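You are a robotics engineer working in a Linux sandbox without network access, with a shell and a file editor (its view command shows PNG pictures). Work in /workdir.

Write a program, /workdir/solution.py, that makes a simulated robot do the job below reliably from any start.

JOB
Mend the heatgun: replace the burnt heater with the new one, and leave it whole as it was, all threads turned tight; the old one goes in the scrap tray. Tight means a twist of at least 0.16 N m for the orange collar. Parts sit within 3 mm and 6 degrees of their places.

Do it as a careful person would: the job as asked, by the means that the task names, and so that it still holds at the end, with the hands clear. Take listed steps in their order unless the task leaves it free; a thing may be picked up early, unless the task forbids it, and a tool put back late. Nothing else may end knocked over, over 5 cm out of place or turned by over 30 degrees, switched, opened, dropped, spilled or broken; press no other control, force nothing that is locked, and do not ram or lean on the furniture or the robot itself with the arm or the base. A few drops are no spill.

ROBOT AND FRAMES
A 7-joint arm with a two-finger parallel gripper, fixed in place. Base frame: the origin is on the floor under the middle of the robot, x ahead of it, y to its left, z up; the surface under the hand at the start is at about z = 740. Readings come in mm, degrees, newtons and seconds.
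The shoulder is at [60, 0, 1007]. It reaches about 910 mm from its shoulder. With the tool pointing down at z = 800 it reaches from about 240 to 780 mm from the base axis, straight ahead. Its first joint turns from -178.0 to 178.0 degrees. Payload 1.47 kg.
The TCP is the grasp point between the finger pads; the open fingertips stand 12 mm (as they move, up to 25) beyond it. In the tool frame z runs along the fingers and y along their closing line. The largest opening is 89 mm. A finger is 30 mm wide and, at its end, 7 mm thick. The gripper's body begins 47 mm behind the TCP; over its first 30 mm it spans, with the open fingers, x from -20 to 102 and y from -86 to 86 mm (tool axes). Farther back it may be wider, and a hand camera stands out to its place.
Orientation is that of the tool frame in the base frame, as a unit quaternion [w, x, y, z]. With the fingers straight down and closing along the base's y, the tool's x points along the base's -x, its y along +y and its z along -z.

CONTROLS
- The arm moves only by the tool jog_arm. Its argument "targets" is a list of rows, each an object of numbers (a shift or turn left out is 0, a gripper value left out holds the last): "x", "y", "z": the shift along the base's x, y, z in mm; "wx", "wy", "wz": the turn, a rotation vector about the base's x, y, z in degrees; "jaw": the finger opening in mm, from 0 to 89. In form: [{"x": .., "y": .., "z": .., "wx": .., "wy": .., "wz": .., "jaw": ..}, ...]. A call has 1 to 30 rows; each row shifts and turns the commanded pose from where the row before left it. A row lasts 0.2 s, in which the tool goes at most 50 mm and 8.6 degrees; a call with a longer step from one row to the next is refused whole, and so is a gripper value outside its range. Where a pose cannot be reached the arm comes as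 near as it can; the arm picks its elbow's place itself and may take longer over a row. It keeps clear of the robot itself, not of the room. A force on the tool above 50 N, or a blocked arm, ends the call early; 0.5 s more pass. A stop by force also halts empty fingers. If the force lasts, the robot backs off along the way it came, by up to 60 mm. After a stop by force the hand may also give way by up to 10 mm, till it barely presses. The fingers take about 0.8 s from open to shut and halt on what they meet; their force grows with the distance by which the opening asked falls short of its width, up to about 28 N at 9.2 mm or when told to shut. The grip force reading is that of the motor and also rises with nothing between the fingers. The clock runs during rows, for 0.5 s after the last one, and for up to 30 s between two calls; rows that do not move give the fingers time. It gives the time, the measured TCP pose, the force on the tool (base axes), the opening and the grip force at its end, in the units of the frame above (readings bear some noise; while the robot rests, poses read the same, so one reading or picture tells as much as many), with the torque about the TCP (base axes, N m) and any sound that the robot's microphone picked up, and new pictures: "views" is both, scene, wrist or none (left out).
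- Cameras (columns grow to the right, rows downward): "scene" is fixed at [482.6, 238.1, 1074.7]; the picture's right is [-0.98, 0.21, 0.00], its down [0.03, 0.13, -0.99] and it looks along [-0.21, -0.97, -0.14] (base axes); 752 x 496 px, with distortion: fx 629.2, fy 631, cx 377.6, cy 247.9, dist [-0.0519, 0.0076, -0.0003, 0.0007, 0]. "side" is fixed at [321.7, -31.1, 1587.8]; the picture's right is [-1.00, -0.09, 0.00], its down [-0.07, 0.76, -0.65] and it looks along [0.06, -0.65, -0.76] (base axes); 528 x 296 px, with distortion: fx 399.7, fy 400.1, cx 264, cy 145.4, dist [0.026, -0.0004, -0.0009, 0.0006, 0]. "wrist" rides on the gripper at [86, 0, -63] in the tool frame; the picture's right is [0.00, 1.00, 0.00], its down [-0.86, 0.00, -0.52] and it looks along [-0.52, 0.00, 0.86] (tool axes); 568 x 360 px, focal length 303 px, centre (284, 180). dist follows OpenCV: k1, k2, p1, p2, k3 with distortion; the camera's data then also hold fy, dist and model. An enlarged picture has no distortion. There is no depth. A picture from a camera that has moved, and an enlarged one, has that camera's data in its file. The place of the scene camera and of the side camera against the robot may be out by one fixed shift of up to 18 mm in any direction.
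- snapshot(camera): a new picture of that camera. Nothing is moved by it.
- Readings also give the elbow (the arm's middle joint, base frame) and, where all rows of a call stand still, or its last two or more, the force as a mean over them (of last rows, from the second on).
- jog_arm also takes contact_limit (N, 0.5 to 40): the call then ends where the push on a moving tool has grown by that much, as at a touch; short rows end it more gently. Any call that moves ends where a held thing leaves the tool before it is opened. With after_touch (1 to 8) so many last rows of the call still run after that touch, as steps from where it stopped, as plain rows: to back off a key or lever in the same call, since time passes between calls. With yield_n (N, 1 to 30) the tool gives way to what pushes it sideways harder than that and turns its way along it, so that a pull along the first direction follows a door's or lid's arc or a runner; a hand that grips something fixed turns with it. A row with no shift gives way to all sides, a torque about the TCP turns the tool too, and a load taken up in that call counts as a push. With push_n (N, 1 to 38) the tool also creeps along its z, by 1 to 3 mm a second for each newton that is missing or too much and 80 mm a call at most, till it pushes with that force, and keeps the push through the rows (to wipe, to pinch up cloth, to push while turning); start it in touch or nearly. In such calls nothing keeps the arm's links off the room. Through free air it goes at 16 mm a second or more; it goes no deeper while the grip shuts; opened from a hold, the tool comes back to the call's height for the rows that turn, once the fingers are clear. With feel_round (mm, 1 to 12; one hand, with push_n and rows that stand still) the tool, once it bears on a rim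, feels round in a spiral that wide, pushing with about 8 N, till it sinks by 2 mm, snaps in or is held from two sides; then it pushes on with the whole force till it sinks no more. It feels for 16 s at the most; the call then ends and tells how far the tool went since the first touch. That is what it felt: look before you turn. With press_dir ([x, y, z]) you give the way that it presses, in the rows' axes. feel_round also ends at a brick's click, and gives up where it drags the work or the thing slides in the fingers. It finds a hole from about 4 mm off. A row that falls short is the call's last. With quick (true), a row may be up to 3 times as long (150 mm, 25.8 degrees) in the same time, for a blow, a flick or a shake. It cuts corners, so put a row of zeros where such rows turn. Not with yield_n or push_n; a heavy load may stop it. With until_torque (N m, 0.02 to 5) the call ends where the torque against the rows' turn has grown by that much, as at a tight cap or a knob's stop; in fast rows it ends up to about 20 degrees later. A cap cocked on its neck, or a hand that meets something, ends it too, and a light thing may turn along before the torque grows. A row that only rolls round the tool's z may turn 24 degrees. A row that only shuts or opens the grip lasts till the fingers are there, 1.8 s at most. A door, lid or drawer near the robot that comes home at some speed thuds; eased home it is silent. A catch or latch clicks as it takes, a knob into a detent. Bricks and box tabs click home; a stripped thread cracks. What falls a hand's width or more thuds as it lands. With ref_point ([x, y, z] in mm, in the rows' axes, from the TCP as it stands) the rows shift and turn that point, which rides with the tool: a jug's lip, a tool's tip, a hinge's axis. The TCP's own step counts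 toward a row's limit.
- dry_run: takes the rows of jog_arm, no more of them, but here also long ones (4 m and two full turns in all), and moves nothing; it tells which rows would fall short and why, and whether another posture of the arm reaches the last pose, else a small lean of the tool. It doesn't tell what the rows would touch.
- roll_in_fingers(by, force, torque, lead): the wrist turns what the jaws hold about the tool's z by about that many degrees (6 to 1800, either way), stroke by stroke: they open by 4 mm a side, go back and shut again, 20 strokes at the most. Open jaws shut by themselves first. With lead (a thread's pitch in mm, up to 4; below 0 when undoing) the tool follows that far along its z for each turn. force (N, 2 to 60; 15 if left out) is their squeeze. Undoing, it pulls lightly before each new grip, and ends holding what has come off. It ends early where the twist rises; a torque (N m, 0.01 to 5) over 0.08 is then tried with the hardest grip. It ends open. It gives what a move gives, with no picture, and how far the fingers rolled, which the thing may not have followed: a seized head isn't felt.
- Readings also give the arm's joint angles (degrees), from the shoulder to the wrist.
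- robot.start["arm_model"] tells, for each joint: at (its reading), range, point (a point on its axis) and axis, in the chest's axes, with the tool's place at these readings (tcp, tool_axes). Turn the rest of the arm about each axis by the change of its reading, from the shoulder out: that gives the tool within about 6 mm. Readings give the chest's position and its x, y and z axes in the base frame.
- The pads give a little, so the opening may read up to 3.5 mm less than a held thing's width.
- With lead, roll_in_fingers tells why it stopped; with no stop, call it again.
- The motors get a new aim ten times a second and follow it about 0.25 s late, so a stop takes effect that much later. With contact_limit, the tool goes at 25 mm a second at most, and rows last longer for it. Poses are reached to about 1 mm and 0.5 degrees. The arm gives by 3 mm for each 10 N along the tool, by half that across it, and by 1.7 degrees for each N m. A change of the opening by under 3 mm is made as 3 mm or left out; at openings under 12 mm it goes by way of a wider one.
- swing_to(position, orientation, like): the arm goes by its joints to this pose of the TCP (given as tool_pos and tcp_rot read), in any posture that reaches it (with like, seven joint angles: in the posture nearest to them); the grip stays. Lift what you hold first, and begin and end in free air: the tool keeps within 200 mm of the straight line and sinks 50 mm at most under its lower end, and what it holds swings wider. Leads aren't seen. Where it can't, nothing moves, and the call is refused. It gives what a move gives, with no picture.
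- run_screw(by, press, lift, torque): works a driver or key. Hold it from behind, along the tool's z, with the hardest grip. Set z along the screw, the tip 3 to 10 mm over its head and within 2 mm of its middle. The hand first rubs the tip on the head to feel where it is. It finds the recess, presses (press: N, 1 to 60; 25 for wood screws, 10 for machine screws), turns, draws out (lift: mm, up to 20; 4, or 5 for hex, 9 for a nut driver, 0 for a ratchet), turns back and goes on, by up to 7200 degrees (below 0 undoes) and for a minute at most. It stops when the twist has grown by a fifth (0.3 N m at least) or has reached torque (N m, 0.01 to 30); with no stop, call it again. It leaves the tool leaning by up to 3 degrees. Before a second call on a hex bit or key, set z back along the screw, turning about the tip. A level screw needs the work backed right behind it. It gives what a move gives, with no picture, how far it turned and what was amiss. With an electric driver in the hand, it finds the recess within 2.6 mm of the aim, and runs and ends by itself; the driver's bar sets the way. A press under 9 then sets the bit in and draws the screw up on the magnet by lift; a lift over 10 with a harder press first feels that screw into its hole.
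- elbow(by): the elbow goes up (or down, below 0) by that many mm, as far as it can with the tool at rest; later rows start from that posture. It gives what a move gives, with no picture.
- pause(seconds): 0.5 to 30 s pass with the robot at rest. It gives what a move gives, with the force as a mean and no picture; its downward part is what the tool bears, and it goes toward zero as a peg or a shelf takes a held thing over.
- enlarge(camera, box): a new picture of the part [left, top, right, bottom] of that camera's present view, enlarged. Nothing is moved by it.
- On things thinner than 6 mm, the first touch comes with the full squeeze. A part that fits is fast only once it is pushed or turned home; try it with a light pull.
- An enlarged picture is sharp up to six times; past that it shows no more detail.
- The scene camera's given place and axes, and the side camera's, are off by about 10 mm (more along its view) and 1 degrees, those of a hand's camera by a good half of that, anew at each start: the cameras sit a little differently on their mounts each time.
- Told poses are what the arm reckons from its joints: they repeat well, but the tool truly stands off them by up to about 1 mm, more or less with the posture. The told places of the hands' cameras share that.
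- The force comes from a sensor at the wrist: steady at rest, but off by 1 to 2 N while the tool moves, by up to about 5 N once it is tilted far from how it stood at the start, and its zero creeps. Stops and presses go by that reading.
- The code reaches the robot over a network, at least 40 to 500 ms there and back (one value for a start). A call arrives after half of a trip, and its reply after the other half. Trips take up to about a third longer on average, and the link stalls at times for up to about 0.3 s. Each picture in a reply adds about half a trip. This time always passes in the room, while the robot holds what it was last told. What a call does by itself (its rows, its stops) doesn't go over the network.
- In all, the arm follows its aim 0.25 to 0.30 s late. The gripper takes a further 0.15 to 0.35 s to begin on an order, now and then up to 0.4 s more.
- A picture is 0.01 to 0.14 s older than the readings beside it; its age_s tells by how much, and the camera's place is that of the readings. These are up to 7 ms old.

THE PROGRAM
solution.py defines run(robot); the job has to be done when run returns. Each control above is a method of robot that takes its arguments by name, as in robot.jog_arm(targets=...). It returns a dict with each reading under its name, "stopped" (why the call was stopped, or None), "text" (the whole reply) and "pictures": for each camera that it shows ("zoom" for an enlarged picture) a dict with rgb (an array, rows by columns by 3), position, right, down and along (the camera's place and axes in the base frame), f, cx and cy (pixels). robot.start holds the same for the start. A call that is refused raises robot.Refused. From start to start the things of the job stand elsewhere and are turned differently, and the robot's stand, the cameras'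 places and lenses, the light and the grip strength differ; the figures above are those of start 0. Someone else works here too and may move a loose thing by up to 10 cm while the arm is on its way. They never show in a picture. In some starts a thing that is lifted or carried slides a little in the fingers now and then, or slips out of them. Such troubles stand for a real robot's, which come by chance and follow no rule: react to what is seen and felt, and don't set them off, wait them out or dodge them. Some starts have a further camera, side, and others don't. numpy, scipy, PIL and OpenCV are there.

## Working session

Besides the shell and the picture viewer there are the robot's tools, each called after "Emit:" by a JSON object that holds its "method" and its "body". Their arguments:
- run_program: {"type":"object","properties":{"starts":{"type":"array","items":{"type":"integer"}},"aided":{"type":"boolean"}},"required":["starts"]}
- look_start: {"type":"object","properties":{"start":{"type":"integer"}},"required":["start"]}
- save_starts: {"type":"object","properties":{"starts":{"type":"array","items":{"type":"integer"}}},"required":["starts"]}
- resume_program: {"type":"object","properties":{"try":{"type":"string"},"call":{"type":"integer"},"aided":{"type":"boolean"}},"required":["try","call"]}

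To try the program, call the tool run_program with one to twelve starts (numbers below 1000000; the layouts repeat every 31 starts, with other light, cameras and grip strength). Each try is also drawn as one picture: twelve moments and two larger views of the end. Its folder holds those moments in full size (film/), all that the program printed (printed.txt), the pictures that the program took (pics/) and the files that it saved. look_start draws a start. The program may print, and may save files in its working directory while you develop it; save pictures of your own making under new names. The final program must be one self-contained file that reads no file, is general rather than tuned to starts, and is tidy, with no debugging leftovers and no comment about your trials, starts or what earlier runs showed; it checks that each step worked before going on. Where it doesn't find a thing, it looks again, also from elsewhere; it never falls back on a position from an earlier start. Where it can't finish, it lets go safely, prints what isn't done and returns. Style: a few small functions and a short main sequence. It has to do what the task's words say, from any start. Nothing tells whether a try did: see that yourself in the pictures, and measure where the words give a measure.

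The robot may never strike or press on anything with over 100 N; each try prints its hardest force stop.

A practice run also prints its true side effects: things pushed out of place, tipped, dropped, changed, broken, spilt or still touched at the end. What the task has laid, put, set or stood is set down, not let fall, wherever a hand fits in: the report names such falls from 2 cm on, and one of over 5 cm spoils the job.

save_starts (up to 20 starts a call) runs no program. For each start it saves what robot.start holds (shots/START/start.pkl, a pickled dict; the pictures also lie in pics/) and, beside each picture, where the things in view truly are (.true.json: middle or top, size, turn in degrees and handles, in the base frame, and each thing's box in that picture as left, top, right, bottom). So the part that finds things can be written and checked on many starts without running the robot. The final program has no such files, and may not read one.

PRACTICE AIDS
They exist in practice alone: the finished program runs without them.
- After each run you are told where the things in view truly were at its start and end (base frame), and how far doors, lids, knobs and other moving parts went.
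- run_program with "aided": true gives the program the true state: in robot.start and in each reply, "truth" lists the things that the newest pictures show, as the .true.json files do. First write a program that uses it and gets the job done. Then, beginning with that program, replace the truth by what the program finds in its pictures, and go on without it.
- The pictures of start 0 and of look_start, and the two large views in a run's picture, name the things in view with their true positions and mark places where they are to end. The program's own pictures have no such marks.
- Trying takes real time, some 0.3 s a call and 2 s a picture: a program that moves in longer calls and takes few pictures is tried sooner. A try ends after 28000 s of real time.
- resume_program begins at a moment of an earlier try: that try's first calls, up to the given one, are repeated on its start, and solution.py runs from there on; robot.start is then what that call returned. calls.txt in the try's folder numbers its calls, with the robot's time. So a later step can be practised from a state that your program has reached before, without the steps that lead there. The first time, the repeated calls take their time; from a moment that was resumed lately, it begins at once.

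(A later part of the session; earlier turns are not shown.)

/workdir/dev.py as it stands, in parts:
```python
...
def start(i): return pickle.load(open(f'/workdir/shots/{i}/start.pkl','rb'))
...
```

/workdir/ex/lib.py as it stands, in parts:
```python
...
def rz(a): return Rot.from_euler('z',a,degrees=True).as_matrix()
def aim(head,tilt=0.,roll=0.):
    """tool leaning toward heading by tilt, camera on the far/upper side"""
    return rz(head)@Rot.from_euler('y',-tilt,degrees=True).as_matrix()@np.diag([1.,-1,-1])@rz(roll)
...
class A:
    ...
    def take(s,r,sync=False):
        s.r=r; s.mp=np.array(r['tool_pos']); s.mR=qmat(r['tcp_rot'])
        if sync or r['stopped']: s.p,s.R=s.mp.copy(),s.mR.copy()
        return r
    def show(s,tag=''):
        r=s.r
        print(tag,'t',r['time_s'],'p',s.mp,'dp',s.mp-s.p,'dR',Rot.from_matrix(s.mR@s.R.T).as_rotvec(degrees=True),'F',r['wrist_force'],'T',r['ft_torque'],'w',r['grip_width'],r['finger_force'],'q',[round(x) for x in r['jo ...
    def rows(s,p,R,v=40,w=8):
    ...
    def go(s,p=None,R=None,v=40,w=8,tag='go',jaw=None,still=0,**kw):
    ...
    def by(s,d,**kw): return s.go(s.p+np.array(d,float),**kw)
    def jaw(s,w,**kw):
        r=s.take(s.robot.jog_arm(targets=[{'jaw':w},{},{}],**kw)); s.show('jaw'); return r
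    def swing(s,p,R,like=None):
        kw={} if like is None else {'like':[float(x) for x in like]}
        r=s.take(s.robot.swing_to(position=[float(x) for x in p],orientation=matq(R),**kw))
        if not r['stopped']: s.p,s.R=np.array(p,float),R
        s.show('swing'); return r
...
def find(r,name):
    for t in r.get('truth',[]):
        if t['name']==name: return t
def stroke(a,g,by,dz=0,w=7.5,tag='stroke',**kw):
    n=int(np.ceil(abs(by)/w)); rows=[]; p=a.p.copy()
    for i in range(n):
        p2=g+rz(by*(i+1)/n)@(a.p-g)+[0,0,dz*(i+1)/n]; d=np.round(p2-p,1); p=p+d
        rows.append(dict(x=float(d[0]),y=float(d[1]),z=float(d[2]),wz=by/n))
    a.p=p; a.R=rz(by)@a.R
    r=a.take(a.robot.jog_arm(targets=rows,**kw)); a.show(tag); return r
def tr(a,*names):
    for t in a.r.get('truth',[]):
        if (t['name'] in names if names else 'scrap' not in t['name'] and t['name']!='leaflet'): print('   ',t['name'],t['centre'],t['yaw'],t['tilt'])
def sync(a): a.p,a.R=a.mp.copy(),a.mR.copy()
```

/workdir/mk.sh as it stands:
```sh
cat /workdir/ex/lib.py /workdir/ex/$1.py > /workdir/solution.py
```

View /workdir/v/a.png

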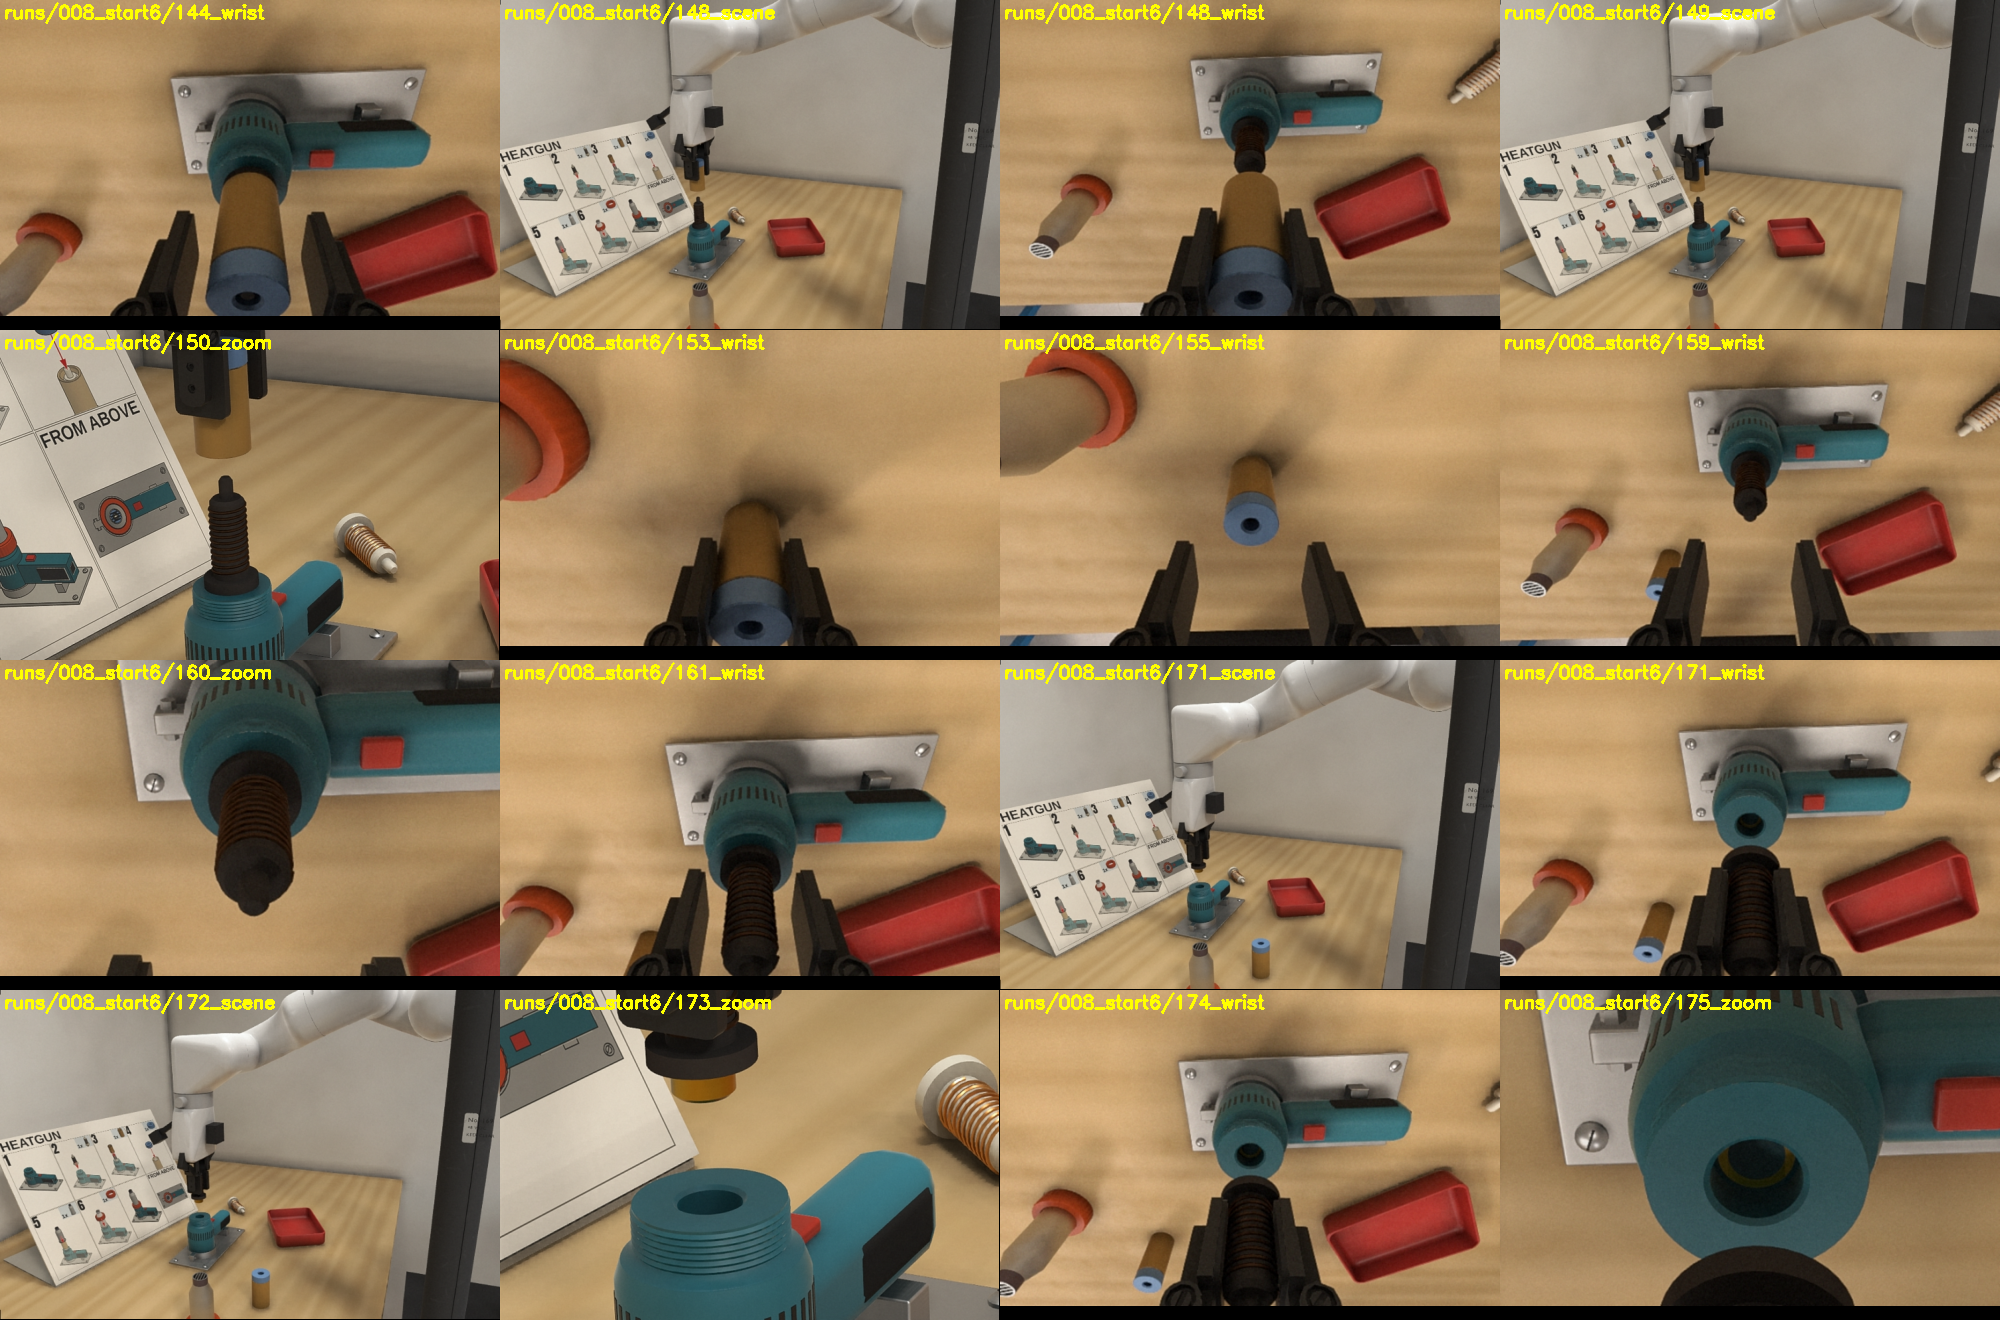

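```bash
cd /workdir; cat runs/008_start6/calls.txt | sed -n '111,145p' | tr '\n' ';'
```

```text
111 236.7 s jog_arm;112 239.5 s jog_arm;113 241.9 s jog_arm;114 243.6 s jog_arm;115 246.0 s jog_arm;116 246.2 s snapshot;117 246.3 s enlarge;118 248.6 s jog_arm;119 250.8 s jog_arm;120 253.5 s jog_arm;121 255.2 s jog_arm;122 256.2 s jog_arm;123 257.5 s jog_arm;124 259.3 s jog_arm;125 259.4 s snapshot;126 259.5 s enlarge;127 263.5 s jog_arm;128 265.4 s jog_arm;129 266.2 s jog_arm;130 267.0 s jog_arm;131 267.8 s jog_arm;132 268.6 s jog_arm;133 269.5 s jog_arm;134 270.3 s jog_arm;135 271.1 s jog_arm;136 271.9 s jog_arm;137 273.4 s jog_arm;138 273.6 s snapshot;139 273.7 s enlarge;140 273.9 s snapshot;141 274.0 s enlarge;142 275.3 s jog_arm;143 276.4 s jog_arm;144 277.4 s jog_arm;145 278.4 s jog_arm;
```

```bash
cd /workdir; python3 - <<'E'
s=open('ex/lib.py').read()
s=s.replace("r.get('sound','')","r.get('heard','')").replace("'dR',Rot.from_matrix(s.mR@s.R.T).as_rotvec(degrees=True),","")
s+='''
def extra(r): print('   EXTRA',{k:v for k,v in r.items() if k not in ('text','time_s','tool_pos','tcp_rot','wrist_force','ft_torque','grip_width','finger_force','joint angles','elbow',"joints allow a turn about the tool's z of",'chest position','chest axes','truth','pictures')})
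'''
open('ex/lib.py','w').write(s)
E
cat > ex/e6.py <<'E'
def run(robot):
    a=A(robot)
    g=np.array([90,628,0.])
    head=np.degrees(np.arctan2(g[1],g[0]-60))
    R=aim(head)
    a.go(g+[0,0,882],R,v=10)
    a.by([0,0,-15],v=1,contact_limit=3)
    for f in (15,20,25,30,35):
        r=a.take(robot.jog_arm(targets=[{}]*5,push_n=f,yield_n=3,views='wrist'),True); a.show('push%d'%f); extra(r); tr(a,'burnt heater')
    a.jaw(40); sync(a)
    a.go(g+[0,0,950],R,views='wrist'); tr(a,'burnt heater')
    s=np.array(find(a.r,'brown sleeve')['centre'])
    a.go([s[0],s[1],950],jaw=50); a.go([s[0],s[1],791],v=20); a.jaw(26); a.by([0,0,165],v=20)
    a.go(g+[0,0,955]); a.go(g+[0,0,875],v=3,contact_limit=3,views='wrist'); tr(a)
    a.jaw(50); sync(a); a.by([0,0,80],views='wrist'); tr(a)
    s=np.array(find(a.r,'steel barrel')['centre'])
    a.go([s[0],s[1],950],jaw=55); a.go([s[0],s[1],805],v=20); a.jaw(0); a.by([0,0,200],v=20)
    a.go(g+[0,0,1000]); a.go(g+[0,0,880],v=3,contact_limit=3,views='wrist'); tr(a)
    a.jaw(55); sync(a); a.by([0,0,100],views='wrist'); tr(a)
    a.go(g+[0,-150,1030],jaw=72)
    R=aim(head,70); z=R[:,2]; g=g+[0,0,829]
    a.swing(g-130*z+[0,0,120],R,[head,20,0,130,0,-50,0])
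    a.go(g-90*z+[0,0,6],R)
    a.go(g-8*z+[0,0,6],v=15)
    stroke(a,g,45,tag='back')
    for k in range(15):
        a.jaw(0)
        if k==0: a.by([0,0,-2])
        r=stroke(a,g,-90,-.5,w=5,until_torque=.2,views='wrist' if k in(0,1,2,10,11,12,13,14) else 'none'); extra(r); tr(a,'orange collar')
        if r['stopped']: break
        a.jaw(72)
        if k==0: a.by([0,0,2])
        stroke(a,g,90,tag='back')
    a.jaw(72)
E
sh mk.sh e6
```

```text
(no output)
```

Emit:
{"method": "resume_program", "body": {"try": "008_start6", "call": 137, "aided": true}}

```text
start 6: the program ran to its end; ended at 348 s after 35 calls; force stops 0; side effects: none; picture: runs/009_start6/film.png
truly, at the start (base frame, mm): steel barrel middle [90.0, 628.0, 878.0], turned 0.0 degrees; heater middle [330.0, 649.0, 753.0], turned -129.0 degrees; orange collar middle [90.0, 628.0, 829.0], turned 0.0 degrees; gun scrap top [259.0, 471.0, 744.0], turned 29.0 degrees
truly, at the end (base frame, mm): brown sleeve middle [90.0, 628.0, 859.0], turned -4.0 degrees; blue spacer middle [90.0, 628.0, 890.0], turned -8.0 degrees; steel barrel middle [90.0, 628.0, 878.0], turned 10.0 degrees; heater middle [330.0, 649.0, 753.0], turned -129.0 degrees; orange collar middle [90.0, 628.0, 835.0], turned 62.0 degrees; burnt heater middle [90.0, 628.0, 856.0], turned 0.0 degrees; gun scrap top [259.0, 471.0, 744.0], turned 29.0 degrees; scrap tray middle [259.0, 471.0, 755.0], turned 29.0 degrees; leaflet middle [99.0, 878.0, 873.0], turned -11.0 degrees
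 37, 8, 77, -6, 69, 3] stopped in row 5: the force on the tool changed by as much a 
    brown sleeve [90.0, 627.0, 859.0] 0.0 1
    blue spacer [90.0, 628.0, 890.0] -2.0 1
    steel barrel [90.0, 629.0, 885.0] 11.0 4
    heater [330.0, 649.0, 753.0] -129.0 96
    orange collar [90.0, 626.0, 837.0] 100.0 1
    burnt heater [90.0, 628.0, 856.0] 0.0 0
jaw t 328.8 p [ 90.  628.  900.1] dp [0. 0. 0.] F [0.2, -1.1, -0.2] T [0.16, 0.02, 0.0] w 54.4 0.1 q [81, 37, 8, 77, -6, 69, 3]  
go t 330.1 p [  90.3  627.8 1000.7] dp [ 0.3 -0.2  0.6] F [0.2, -1.0, 0.1] T [0.15, 0.02, 0.0] w 54.4 0.1 q [82, 35, 9, 62, -6, 85, 3]  
    brown sleeve [90.0, 628.0, 859.0] -4.0 0
    blue spacer [90.0, 628.0, 890.0] -8.0 0
    steel barrel [90.0, 628.0, 878.0] 10.0 0
    heater [330.0, 649.0, 753.0] -129.0 96
    orange collar [90.0, 628.0, 835.0] 100.0 0
    burnt heater [90.0, 628.0, 856.0] 0.0 0
go t 331.7 p [  90.2  477.4 1029.8] dp [ 0.2 -0.6 -0.2] F [0.1, -1.0, -0.4] T [0.14, 0.02, -0.01] w 71.6 0.0 q [76, 2, 11, 104, 0, 76, 0]  
swing t 335.0 p [ 83.9 505.9 993.7] dp [-0.27 -0.08  0.24] F [0.9, -1.2, 0.4] T [0.0, 0.05, 0.13] w 71.6 0.1 q [74, 0, 14, 159, 0, -49, 0]  
go t 336.4 p [ 85.7 543.6 865.3] dp [-0.26  0.08 -0.48] F [0.6, -1.3, 0.5] T [-0.01, 0.03, 0.1] w 71.6 0.0 q [75, 35, 13, 146, 1, -70, -8]  
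go t 338.2 p [ 89.7 620.6 837.4] dp [ 0.06  0.11 -0.34] F [0.7, -1.5, 0.5] T [-0.01, 0.04, 0.11] w 71.6 0.1 q [76, 45, 12, 128, 1, -62, -10]  
back t 340.1 p [ 95.1 621.8 837. ] dp [ 0.06 -0.59 -0.74] F [-0.1, -2.5, 0.9] T [0.0, -0.12, -0.24] w 71.6 0.1 q [55, 59, 11, 91, -90, -56, 32]  
jaw t 341.9 p [ 95.7 622.2 837.4] dp [ 0.66 -0.19 -0.34] F [-0.2, -2.4, 1.1] T [-0.01, -0.13, -0.28] w 56.8 28.0 q [55, 59, 11, 91, -90, -56, 32]  
go t 342.7 p [ 95.7 622.2 837.3] dp [ 0.66 -0.19  1.56] F [1.2, -2.0, 4.6] T [-0.09, -0.12, -0.3] w 56.8 27.2 q [55, 59, 11, 91, -90, -56, 32]  
stroke t 346.1 p [ 90.8 620.5 837.5] dp [0. 0. 0.] F [1.1, -1.1, 1.2] T [-0.01, 0.01, 0.08] w 56.8 27.7 q [68, 46, 15, 128, -12, -60, -10] stopped in row 9: the torque grew by the amount asked; the c 
   EXTRA {'stopped': 'stopped in row 9: the torque grew by the amount asked; the commanded pose is now the measured one', 'stopped in row 9': 'the torque grew by the amount asked; the commanded pose is now the measured one'}
    orange collar [90.0, 628.0, 835.0] 62.0 0
jaw t 347.8 p [ 90.8 620.5 837.5] dp [0. 0. 0.] F [0.7, -1.5, 0.7] T [-0.02, 0.03, 0.08] w 72.0 0.1 q [68, 46, 15, 128, -12, -60, -10]
```

```bash
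cd /workdir; R=$(ls -d runs/* | tail -1); cut -c1-260 $R/printed.txt | grep -v "^jaw\|^back\|   heater\|'stopped': None}" | head -90
```

```text
go t 274.7 p [ 89.7 627.9 882.2] dp [-0.3 -0.1  0.2] F [0.0, -0.5, -0.7] T [0.07, 0.0, 0.0] w 22.0 27.9 q [84, 35, 4, 82, -3, 63, 2]  
go t 277.1 p [ 89.8 627.8 875.8] dp [0. 0. 0.] F [0.1, -0.2, 0.8] T [0.09, 0.01, 0.0] w 22.0 28.0 q [84, 36, 4, 82, -3, 62, 2] stopped in row 9: the force on the tool changed by as much a 
push15 t 278.8 p [ 89.9 627.6 872.2] dp [0. 0. 0.] F [0.3, -5.5, 12.8] T [-0.07, 0.0, -0.01] w 22.0 28.1 q [84, 36, 5, 83, -3, 61, 2]  
   EXTRA {'stopped': None, 'mean force': [0.21, -4.79, 9.43]}
    burnt heater [90.0, 628.0, 860.0] 0.0 0
push20 t 280.4 p [ 90.1 627.4 871.5] dp [0. 0. 0.] F [0.5, -4.8, 18.5] T [-0.01, -0.03, -0.01] w 22.0 28.4 q [84, 36, 5, 83, -3, 61, 2]  
   EXTRA {'stopped': None, 'mean force': [0.12, -5.79, 17.14]}
    burnt heater [90.0, 628.0, 859.0] 0.0 0
push25 t 282.1 p [ 90.2 627.3 867.5] dp [0. 0. 0.] F [0.2, -5.3, 24.0] T [-0.09, 0.0, 0.01] w 22.0 28.1 q [84, 36, 5, 84, -3, 60, 2]  snap
   EXTRA {'stopped': None, 'mean force': [0.34, -4.16, 21.02], 'heard': 'snap'}
    burnt heater [90.0, 628.0, 855.0] 0.0 0
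push30 t 283.8 p [ 90.2 627.2 867.4] dp [0. 0. 0.] F [0.5, -5.0, 28.7] T [-0.05, 0.04, -0.02] w 22.0 28.4 q [84, 35, 5, 85, -3, 59, 2]  
   EXTRA {'stopped': None, 'mean force': [0.4, -5.67, 27.99]}
    burnt heater [90.0, 628.0, 855.0] 0.0 0
push35 t 285.4 p [ 90.2 627.  867.3] dp [0. 0. 0.] F [0.5, -3.5, 34.1] T [0.02, -0.01, -0.02] w 22.0 27.9 q [84, 35, 5, 86, -3, 58, 2]  
   EXTRA {'stopped': None, 'mean force': [0.31, -4.76, 32.94]}
    burnt heater [90.0, 628.0, 855.0] 0.0 0
go t 289.4 p [ 89.6 618.9 920.6] dp [ -0.4  -9.1 -29.4] F [0.1, -1.1, -1.1] T [0.13, -0.01, 0.0] w 39.6 0.0 q [83, 34, 6, 78, -3, 71, 2]  
    burnt heater [90.0, 628.0, 856.0] 0.0 0
go t 291.3 p [-29.8 439.  920.6] dp [ -0.8  -9.  -29.4] F [-0.1, -1.3, 0.0] T [0.18, -0.02, 0.0] w 49.6 0.0 q [88, 0, 13, 124, 0, 57, 14]  
go t 293.5 p [-29.9 440.1 763.6] dp [ -0.9  -7.9 -27.4] F [0.0, -2.1, 4.0] T [0.17, 0.03, 0.01] w 49.6 0.3 q [91, 18, 10, 131, -5, 32, 18]  
go t 297.9 p [-29.1 440.1 927.8] dp [ -0.1  -7.9 -28.2] F [-0.3, -0.5, -0.5] T [0.07, -0.05, -0.01] w 30.8 18.4 q [88, 0, 13, 123, 0, 59, 14]  
go t 299.8 p [ 90.2 619.8 926.9] dp [  0.2  -8.2 -28.1] F [-0.4, -0.6, -0.1] T [0.1, -0.07, 0.0] w 30.8 18.8 q [83, 33, 6, 77, -4, 71, 2]  
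go t 305.3 p [ 89.6 620.  859.8] dp [0. 0. 0.] F [-0.1, -0.6, 0.2] T [0.07, -0.02, 0.0] w 30.8 18.8 q [83, 37, 6, 83, -4, 62, 2] stopped in row 25: the force on the tool changed by as much  
    brown sleeve [90.0, 627.0, 859.0] 0.0 0
    blue spacer [90.0, 627.0, 890.0] 2.0 0
    steel barrel [-130.0, 508.0, 790.0] 13.0 0
    orange collar [-130.0, 508.0, 749.0] 97.0 0
    burnt heater [90.0, 628.0, 855.0] 0.0 0
go t 308.0 p [ 90.2 619.3 939.2] dp [ 0.6 -0.7 -0.7] F [0.0, -0.9, -0.7] T [0.13, -0.01, 0.0] w 50.0 0.1 q [82, 33, 7, 76, -4, 73, 2]  
    brown sleeve [90.0, 627.0, 859.0] 0.0 0
    blue spacer [90.0, 627.0, 889.0] 2.0 0
    steel barrel [-130.0, 508.0, 790.0] 13.0 0
    orange collar [-130.0, 508.0, 749.0] 97.0 0
    burnt heater [90.0, 628.0, 855.0] 0.0 0
go t 310.1 p [-129.1  507.7  950.4] dp [ 0.9 -0.3  0.4] F [0.5, -0.8, 0.0] T [0.14, 0.04, 0.0] w 55.2 0.0 q [96, 16, 16, 99, -4, 67, 26]  
go t 312.3 p [-129.9  507.9  804.7] dp [ 0.1 -0.1 -0.3] F [-0.1, -0.9, -0.4] T [0.13, -0.01, 0.0] w 55.2 0.0 q [98, 28, 13, 108, -8, 47, 28]  
go t 316.8 p [-130.   507.2 1005.3] dp [ 0.  -0.8  0.3] F [0.2, -1.1, -1.5] T [0.17, 0.03, 0.0] w 37.6 27.9 q [95, 15, 17, 92, -4, 76, 26]  
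go t 318.8 p [  90.2  627.3 1000.5] dp [ 0.2 -0.7  0.5] F [0.0, -1.2, -1.2] T [0.17, 0.01, 0.0] w 37.6 28.1 q [82, 35, 8, 62, -5, 85, 2]  
go t 327.1 p [ 90.  628.  900.1] dp [0. 0. 0.] F [0.2, -0.9, 0.1] T [0.18, 0.01, 0.0] w 37.2 27.8 q [81, 37, 8, 77, -6, 69, 3] stopped in row 5: the force on the tool changed by as much a 
    brown sleeve [90.0, 627.0, 859.0] 0.0 1
    blue spacer [90.0, 628.0, 890.0] -2.0 1
    steel barrel [90.0, 629.0, 885.0] 11.0 4
    orange collar [90.0, 626.0, 837.0] 100.0 1
    burnt heater [90.0, 628.0, 856.0] 0.0 0
go t 330.1 p [  90.3  627.8 1000.7] dp [ 0.3 -0.2  0.6] F [0.2, -1.0, 0.1] T [0.15, 0.02, 0.0] w 54.4 0.1 q [82, 35, 9, 62, -6, 85, 3]  
    brown sleeve [90.0, 628.0, 859.0] -4.0 0
    blue spacer [90.0, 628.0, 890.0] -8.0 0
    steel barrel [90.0, 628.0, 878.0] 10.0 0
    orange collar [90.0, 628.0, 835.0] 100.0 0
    burnt heater [90.0, 628.0, 856.0] 0.0 0
go t 331.7 p [  90.2  477.4 1029.8] dp [ 0.2 -0.6 -0.2] F [0.1, -1.0, -0.4] T [0.14, 0.02, -0.01] w 71.6 0.0 q [76, 2, 11, 104, 0, 76, 0]  
swing t 335.0 p [ 83.9 505.9 993.7] dp [-0.27 -0.08  0.24] F [0.9, -1.2, 0.4] T [0.0, 0.05, 0.13] w 71.6 0.1 q [74, 0, 14, 159, 0, -49, 0]  
go t 336.4 p [ 85.7 543.6 865.3] dp [-0.26  0.08 -0.48] F [0.6, -1.3, 0.5] T [-0.01, 0.03, 0.1] w 71.6 0.0 q [75, 35, 13, 146, 1, -70, -8]  
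go t 338.2 p [ 89.7 620.6 837.4] dp [ 0.06  0.11 -0.34] F [0.7, -1.5, 0.5] T [-0.01, 0.04, 0.11] w 71.6 0.1 q [76, 45, 12, 128, 1, -62, -10]  
go t 342.7 p [ 95.7 622.2 837.3] dp [ 0.66 -0.19  1.56] F [1.2, -2.0, 4.6] T [-0.09, -0.12, -0.3] w 56.8 27.2 q [55, 59, 11, 91, -90, -56, 32]  
stroke t 346.1 p [ 90.8 620.5 837.5] dp [0. 0. 0.] F [1.1, -1.1, 1.2] T [-0.01, 0.01, 0.08] w 56.8 27.7 q [68, 46, 15, 128, -12, -60, -10] stopped in row 9: the torque grew by the amount asked; the c 
   EXTRA {'stopped': 'stopped in row 9: the torque grew by the amount asked; the commanded pose is now the measured one', 'stopped in row 9': 'the torque grew by the amount asked; the commanded pose is now the measured one'}
    orange collar [90.0, 628.0, 835.0] 62.0 0
```

```bash
cd /workdir; tail -1 runs/009_start6/calls.txt; cat > ex/e7.py <<'E'
def run(robot):
    a=A(robot)
    g=np.array([90,628,829.])
    head=np.degrees(np.arctan2(g[1],g[0]-60))
    R=aim(head+45,70); z=R[:,2]
    a.go(g-8*z+[0,0,4],R)
    for k in range(11):
        a.jaw(0)
        r=stroke(a,g,-90,-.5,views='wrist' if k in(0,1,10) else 'none'); extra(r); tr(a,'orange collar')
        a.jaw(72)
        stroke(a,g,90,tag='back')
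    stroke(a,g,-45)
    for j in range(9): stroke(a,g,-5,tag='base')
    stroke(a,g,45)
    for k in range(3):
        a.jaw(0)
        for j in range(9):
            r=stroke(a,g,-5,tag='step',views='wrist' if j==8 else 'none')
            if j==8: tr(a,'orange collar')
        a.jaw(72)
        stroke(a,g,45,tag='back')
E
sh mk.sh e7
```

```text
172 347.8 s jog_arm
```

Emit:
{"method": "resume_program", "body": {"try": "009_start6", "call": 172, "aided": true}}

```text
start 6: the program ran to its end; ended at 513 s after 92 calls; force stops 0; side effects: none; picture: runs/010_start6/film.png
truly, at the start (base frame, mm): steel barrel middle [90.0, 628.0, 878.0], turned 0.0 degrees; heater middle [330.0, 649.0, 753.0], turned -129.0 degrees; orange collar middle [90.0, 628.0, 829.0], turned 0.0 degrees; gun scrap top [259.0, 471.0, 744.0], turned 29.0 degrees
truly, at the end (base frame, mm): brown sleeve middle [90.0, 628.0, 859.0], turned -4.0 degrees; blue spacer middle [90.0, 628.0, 890.0], turned -8.0 degrees; steel barrel middle [90.0, 628.0, 878.0], turned 10.0 degrees; heater middle [330.0, 649.0, 753.0], turned -129.0 degrees; orange collar middle [90.0, 628.0, 829.0], turned 100.0 degrees; burnt heater middle [90.0, 628.0, 856.0], turned 0.0 degrees; gun scrap top [259.0, 471.0, 744.0], turned 29.0 degrees; scrap tray middle [259.0, 471.0, 755.0], turned 29.0 degrees; leaflet middle [99.0, 878.0, 873.0], turned -11.0 degrees
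F [3.3, -3.3, 3.0] T [0.06, 0.03, 1.06] w 57.6 28.0 q [83, 60, 31, 104, 52, -77, -34]  
step t 494.4 p [ 86.9 624.4 828.7] dp [ 1.74  1.66 -1.54] F [4.7, 3.0, 1.2] T [0.07, 0.12, 1.05] w 57.2 27.6 q [86, 62, 31, 97, 57, -78, -36]  
step t 495.3 p [ 85.2 623.3 828.8] dp [ 0.44  0.16 -1.44] F [3.9, -1.5, 2.4] T [0.1, -0.16, 0.79] w 56.8 27.3 q [88, 65, 31, 90, 62, -81, -39]  
    orange collar [90.0, 628.0, 829.0] 100.0 0
jaw t 497.4 p [ 85.3 623.3 828.8] dp [ 0.54  0.16 -1.44] F [1.8, 0.8, -0.6] T [0.02, 0.03, 0.1] w 72.0 0.0 q [88, 65, 31, 90, 62, -81, -39]  
back t 499.4 p [ 90.1 620.2 827.7] dp [ 0.34 -0.64 -2.54] F [0.1, -1.2, 0.5] T [0.0, 0.0, 0.04] w 72.0 0.0 q [65, 50, 26, 128, 2, -63, -21]  
jaw t 501.2 p [ 89.9 620.7 828. ] dp [ 0.14 -0.14 -2.24] F [1.0, -1.7, 0.8] T [-0.05, 0.05, 0.16] w 56.8 27.7 q [65, 50, 26, 127, 2, -63, -21]  
step t 502.1 p [ 89.4 621.8 828. ] dp [ 0.24  0.96 -2.24] F [3.4, 1.0, 0.3] T [-0.02, 0.07, 1.01] w 57.2 27.3 q [67, 50, 26, 127, 7, -64, -22]  
step t 502.9 p [ 89.2 623.1 828.2] dp [ 0.64  2.16 -2.04] F [4.0, 4.4, 0.4] T [-0.02, 0.12, 1.28] w 57.6 27.9 q [70, 51, 27, 124, 16, -66, -23]  
step t 503.7 p [ 87.9 620.9 828.3] dp [-0.06 -0.24 -1.94] F [3.0, -2.8, 0.6] T [0.02, -0.05, 1.04] w 57.6 27.7 q [74, 52, 28, 122, 25, -69, -25]  
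step t 504.5 p [ 88.4 623.  828.5] dp [ 1.04  1.66 -1.74] F [4.7, 3.0, 0.0] T [0.01, 0.08, 0.96] w 56.8 27.5 q [77, 53, 28, 118, 33, -70, -27]  
step t 505.3 p [ 87.  621.8 828.5] dp [ 0.24  0.16 -1.74] F [3.7, -0.6, 0.4] T [0.07, 0.04, 1.25] w 56.8 27.7 q [80, 54, 29, 115, 39, -72, -28]  
step t 506.2 p [ 87.7 624.2 828.7] dp [ 1.44  2.26 -1.54] F [4.7, 2.2, 1.9] T [-0.13, 0.08, 0.96] w 57.6 27.2 q [82, 56, 29, 110, 46, -73, -30]  
step t 507.1 p [ 86.  622.4 828.7] dp [ 0.24  0.16 -1.54] F [3.6, -1.3, 3.1] T [-0.02, 0.14, 0.92] w 57.6 27.7 q [85, 59, 29, 104, 53, -75, -33]  
step t 507.9 p [ 87.  624.2 828.7] dp [ 1.74  1.56 -1.54] F [4.9, 4.3, 2.1] T [-0.03, 0.06, 1.0] w 57.2 27.3 q [87, 61, 29, 98, 58, -77, -36]  
step t 508.7 p [ 85.2 623.4 828.5] dp [ 0.34  0.36 -1.74] F [4.8, -2.2, 2.6] T [-0.12, -0.1, 1.02] w 56.8 28.0 q [90, 64, 29, 90, 64, -79, -38]  
    orange collar [90.0, 628.0, 829.0] 100.0 0
jaw t 510.8 p [ 85.3 623.4 828.6] dp [ 0.44  0.36 -1.64] F [1.8, 0.3, -0.6] T [0.04, 0.03, 0.15] w 72.0 0.0 q [90, 64, 29, 90, 64, -79, -39]  
back t 512.6 p [ 89.2 620.7 828. ] dp [-0.66 -0.14 -2.24] F [0.1, -0.6, 0.9] T [-0.07, 0.02, 0.03] w 72.0 0.1 q [66, 49, 24, 127, 2, -63, -19]
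```

```bash
cd /workdir; R=$(ls -d runs/* | tail -1); cut -c1-260 $R/printed.txt | grep -v "^jaw\|^back\|   heater\|'stopped': None}" | sed 's/dp \[[^]]*\]//; s/q \[[^]]*\]//' | head -90
```

```text
go t 353.4 p [ 95.7 622.5 832.6]  F [0.1, -2.7, 1.4] T [-0.01, -0.13, -0.26] w 72.0 0.1   
stroke t 358.8 p [ 84.4 622.9 832.5]  F [1.2, 0.2, -0.3] T [0.09, 0.06, 0.14] w 56.8 27.3   
    orange collar [90.0, 628.0, 834.0] -80.0 0
stroke t 368.3 p [ 84.8 623.2 832.2]  F [2.1, 1.1, -0.2] T [0.14, 0.02, 0.2] w 56.8 28.4   
    orange collar [90.0, 628.0, 833.0] -169.0 0
stroke t 378.1 p [ 84.2 623.  832. ]  F [1.2, 0.7, 0.8] T [0.13, 0.04, 0.14] w 56.8 27.6   
    orange collar [90.0, 628.0, 833.0] 101.0 0
stroke t 387.9 p [ 84.6 622.8 831.3]  F [2.0, 0.0, 0.4] T [0.1, 0.03, 0.11] w 56.8 27.9   
    orange collar [90.0, 628.0, 832.0] 11.0 0
stroke t 397.4 p [ 84.9 623.3 830.9]  F [1.4, 3.5, 0.7] T [0.18, -0.01, 0.13] w 56.8 27.8   
    orange collar [90.0, 628.0, 832.0] -79.0 0
stroke t 407.6 p [ 84.5 623.1 830.5]  F [1.4, 1.0, 1.3] T [0.1, 0.04, 0.14] w 56.8 27.3   
    orange collar [90.0, 628.0, 831.0] -169.0 0
stroke t 417.3 p [ 84.8 623.1 830.3]  F [1.2, 4.1, 0.9] T [0.27, -0.08, 0.16] w 56.8 27.4   
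    orange collar [90.0, 628.0, 831.0] 100.0 0
stroke t 427.7 p [ 84.6 622.8 829.4]  F [1.5, 0.6, 0.9] T [0.09, 0.03, 0.14] w 56.8 27.7   
    orange collar [90.0, 628.0, 830.0] 10.0 0
stroke t 437.9 p [ 84.9 623.1 828.9]  F [1.5, 2.1, 1.7] T [0.14, -0.02, 0.16] w 56.8 27.1   
    orange collar [90.0, 628.0, 830.0] -80.0 0
stroke t 447.4 p [ 84.3 622.7 829. ]  F [1.7, 0.6, 0.5] T [0.11, 0.04, 0.16] w 56.8 28.0   
    orange collar [90.0, 628.0, 829.0] -170.0 0
stroke t 457.0 p [ 84.3 622.6 828. ]  F [2.0, 0.1, 0.0] T [0.09, -0.04, 0.38] w 56.8 27.3   
    orange collar [90.0, 628.0, 829.0] 100.0 0
stroke t 463.6 p [ 90.3 619.9 828.1]  F [0.6, -1.2, 0.6] T [-0.03, 0.03, 0.1] w 72.0 0.0   
base t 464.6 p [ 89.5 620.6 828.1]  F [1.0, -0.9, 0.6] T [-0.04, 0.06, 0.17] w 72.0 0.0   
base t 465.4 p [ 88.2 620.4 827.6]  F [0.7, -1.4, 0.7] T [-0.02, 0.05, 0.14] w 72.0 0.1   
base t 466.2 p [ 88.4 620.6 828. ]  F [1.1, -1.0, 0.5] T [-0.02, 0.08, 0.2] w 72.0 0.0   
base t 467.0 p [ 88.  620.9 828.4]  F [1.0, -0.8, 0.5] T [-0.02, 0.07, 0.17] w 72.0 0.1   
base t 467.8 p [ 86.4 621.5 827.7]  F [1.3, -0.5, 0.0] T [0.03, 0.06, 0.2] w 72.0 0.1   
base t 468.7 p [ 86.4 621.5 828. ]  F [0.5, -0.3, -0.3] T [0.03, 0.0, 0.09] w 72.0 0.0   
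base t 469.5 p [ 86.3 621.9 827.4]  F [0.8, 0.3, -0.3] T [0.01, 0.01, 0.07] w 72.0 0.1   
base t 470.3 p [ 84.9 622.7 828.7]  F [1.2, -0.2, 0.0] T [0.01, 0.06, 0.16] w 72.0 0.2   
base t 471.1 p [ 85.4 623.2 827.5]  F [1.4, 0.7, -0.5] T [0.01, 0.01, 0.07] w 72.0 0.1   
stroke t 473.1 p [ 90.3 620.8 827.8]  F [0.5, -1.3, 0.9] T [-0.06, 0.03, 0.08] w 72.0 0.1   
step t 475.8 p [ 89.6 621.9 828.2]  F [1.8, 3.2, 0.7] T [-0.03, 0.1, 1.15] w 57.2 27.7   
step t 476.6 p [ 89.4 623.6 828.3]  F [4.0, 5.7, 0.5] T [-0.06, 0.12, 1.06] w 57.6 27.7   
step t 477.4 p [ 88.4 621.3 828.4]  F [3.9, 0.5, 1.9] T [-0.09, 0.1, 1.15] w 57.6 28.3   
step t 478.2 p [ 88.5 623.4 828.7]  F [3.7, 4.5, 1.1] T [-0.03, 0.12, 0.85] w 56.8 28.1   
step t 479.1 p [ 87.3 621.9 828.7]  F [4.7, -1.5, 3.0] T [-0.07, -0.07, 1.38] w 56.8 28.0   
step t 479.9 p [ 87.4 623.9 828.6]  F [5.9, 3.1, 2.1] T [-0.01, 0.01, 1.37] w 57.6 28.1   
step t 480.7 p [ 85.5 622.2 828.8]  F [2.9, -1.8, 2.9] T [0.17, 0.04, 0.93] w 57.6 27.9   
step t 481.5 p [ 86.7 624.2 828.7]  F [6.0, 2.6, 1.2] T [-0.02, -0.02, 0.96] w 57.2 27.9   
step t 482.4 p [ 84.7 622.8 828.9]  F [3.8, -1.3, 3.1] T [-0.09, 0.03, 0.49] w 56.8 27.7   
    orange collar [90.0, 628.0, 829.0] 100.0 0
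step t 488.6 p [ 89.5 621.7 827.9]  F [3.4, -0.3, 0.9] T [-0.11, 0.09, 0.92] w 57.2 27.9   
step t 489.4 p [ 89.3 623.  828. ]  F [3.7, 3.4, 0.2] T [-0.03, 0.15, 1.23] w 57.6 27.5   
step t 490.2 p [ 88.1 620.3 827.9]  F [3.0, -3.0, 0.9] T [-0.03, -0.05, 1.02] w 57.6 28.2   
step t 491.1 p [ 88.2 622.8 828.3]  F [3.4, 1.0, 0.6] T [0.01, 0.19, 0.69] w 57.2 27.8   
step t 491.9 p [ 87.  621.6 828.3]  F [3.5, -2.9, 1.8] T [-0.18, 0.07, 1.01] w 56.8 28.2   
step t 492.8 p [ 87.6 624.  828.7]  F [4.4, 4.9, 0.1] T [0.13, 0.17, 1.33] w 57.6 28.1   
step t 493.6 p [ 85.8 622.1 828.7]  F [3.3, -3.3, 3.0] T [0.06, 0.03, 1.06] w 57.6 28.0   
step t 494.4 p [ 86.9 624.4 828.7]  F [4.7, 3.0, 1.2] T [0.07, 0.12, 1.05] w 57.2 27.6   
step t 495.3 p [ 85.2 623.3 828.8]  F [3.9, -1.5, 2.4] T [0.1, -0.16, 0.79] w 56.8 27.3   
    orange collar [90.0, 628.0, 829.0] 100.0 0
step t 502.1 p [ 89.4 621.8 828. ]  F [3.4, 1.0, 0.3] T [-0.02, 0.07, 1.01] w 57.2 27.3   
step t 502.9 p [ 89.2 623.1 828.2]  F [4.0, 4.4, 0.4] T [-0.02, 0.12, 1.28] w 57.6 27.9   
step t 503.7 p [ 87.9 620.9 828.3]  F [3.0, -2.8, 0.6] T [0.02, -0.05, 1.04] w 57.6 27.7   
step t 504.5 p [ 88.4 623.  828.5]  F [4.7, 3.0, 0.0] T [0.01, 0.08, 0.96] w 56.8 27.5   
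step t 505.3 p [ 87.  621.8 828.5]  F [3.7, -0.6, 0.4] T [0.07, 0.04, 1.25] w 56.8 27.7   
step t 506.2 p [ 87.7 624.2 828.7]  F [4.7, 2.2, 1.9] T [-0.13, 0.08, 0.96] w 57.6 27.2   
step t 507.1 p [ 86.  622.4 828.7]  F [3.6, -1.3, 3.1] T [-0.02, 0.14, 0.92] w 57.6 27.7   
step t 507.9 p [ 87.  624.2 828.7]  F [4.9, 4.3, 2.1] T [-0.03, 0.06, 1.0] w 57.2 27.3   
step t 508.7 p [ 85.2 623.4 828.5]  F [4.8, -2.2, 2.6] T [-0.12, -0.1, 1.02] w 56.8 28.0   
    orange collar [90.0, 628.0, 829.0] 100.0 0
```

```bash
cd /workdir; cat > ex/e8.py <<'E'
def run(robot):
    a=A(robot); a.show=lambda t='':None
    t0={t['name']:t for t in robot.start['truth']}
    def rep(tag):
        h=find(a.r,'heater'); t=find(a.r,'gun scrap')
        print(tag,a.r['time_s'],a.mp,a.r['grip_width'],a.r['finger_force'],h and (h['centre'],np.array(h['centre'])-a.mp,h['yaw'],h['tilt']),t and (t['top'],t['yaw']),a.r['stopped'] or '',a.r.get('heard',''))
    rep('start')
    g=np.array(t0['orange collar']['centre']); ya=t0['orange collar']['yaw']
    head=np.degrees(np.arctan2(g[1],g[0]-60)); up=np.array([0,0,1.])
    a.go([*(g+rz(ya)@[50,-120,0])[:2],1080],aim(head,10),views='wrist'); rep('look')
    def top(h):
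        p=np.array(h['centre']); r=np.degrees(np.arctan2(p[1],p[0]-60)); d=h['yaw']+90
        d=(d-r+90)%180-90+r
        return p,aim(d)
    p,R=top(find(a.r,'heater') or t0['heater'])
    a.go([p[0],p[1],1000],R,jaw=45,views='wrist'); rep('above')
    a.go([p[0],p[1],860],R,jaw=45,views='wrist'); rep('near')
    p2,R=top(find(a.r,'heater'))
    if np.linalg.norm(p2-p)>3: a.go([p[0],p[1],1000]); a.go([p2[0],p2[1],1000],R); p=p2
    for k in range(3):
        a.go([p[0],p[1],770],R,v=20,views='wrist'); rep('at')
        a.jaw(0)
        a.by([0,0,60],v=20,views='wrist'); rep('lift')
        a.by([0,0,140],v=20)
        if a.r['stopped']: rep('up')
        q=g+rz(ya)@[-180-40*k,-180+60*k,0]
        a.go([q[0],q[1],970],aim(head),v=30,views='wrist'); rep('carried')
        if a.r['grip_width']<10: break
        a.go([q[0],q[1],772],v=20,views='wrist'); rep('down')
        a.jaw(45); a.by([0,0,80],views='wrist'); rep('left')
        p,R=top(find(a.r,'heater')); a.go([p[0],p[1],850],R)
E
sh mk.sh e8
```

```text
(no output)
```

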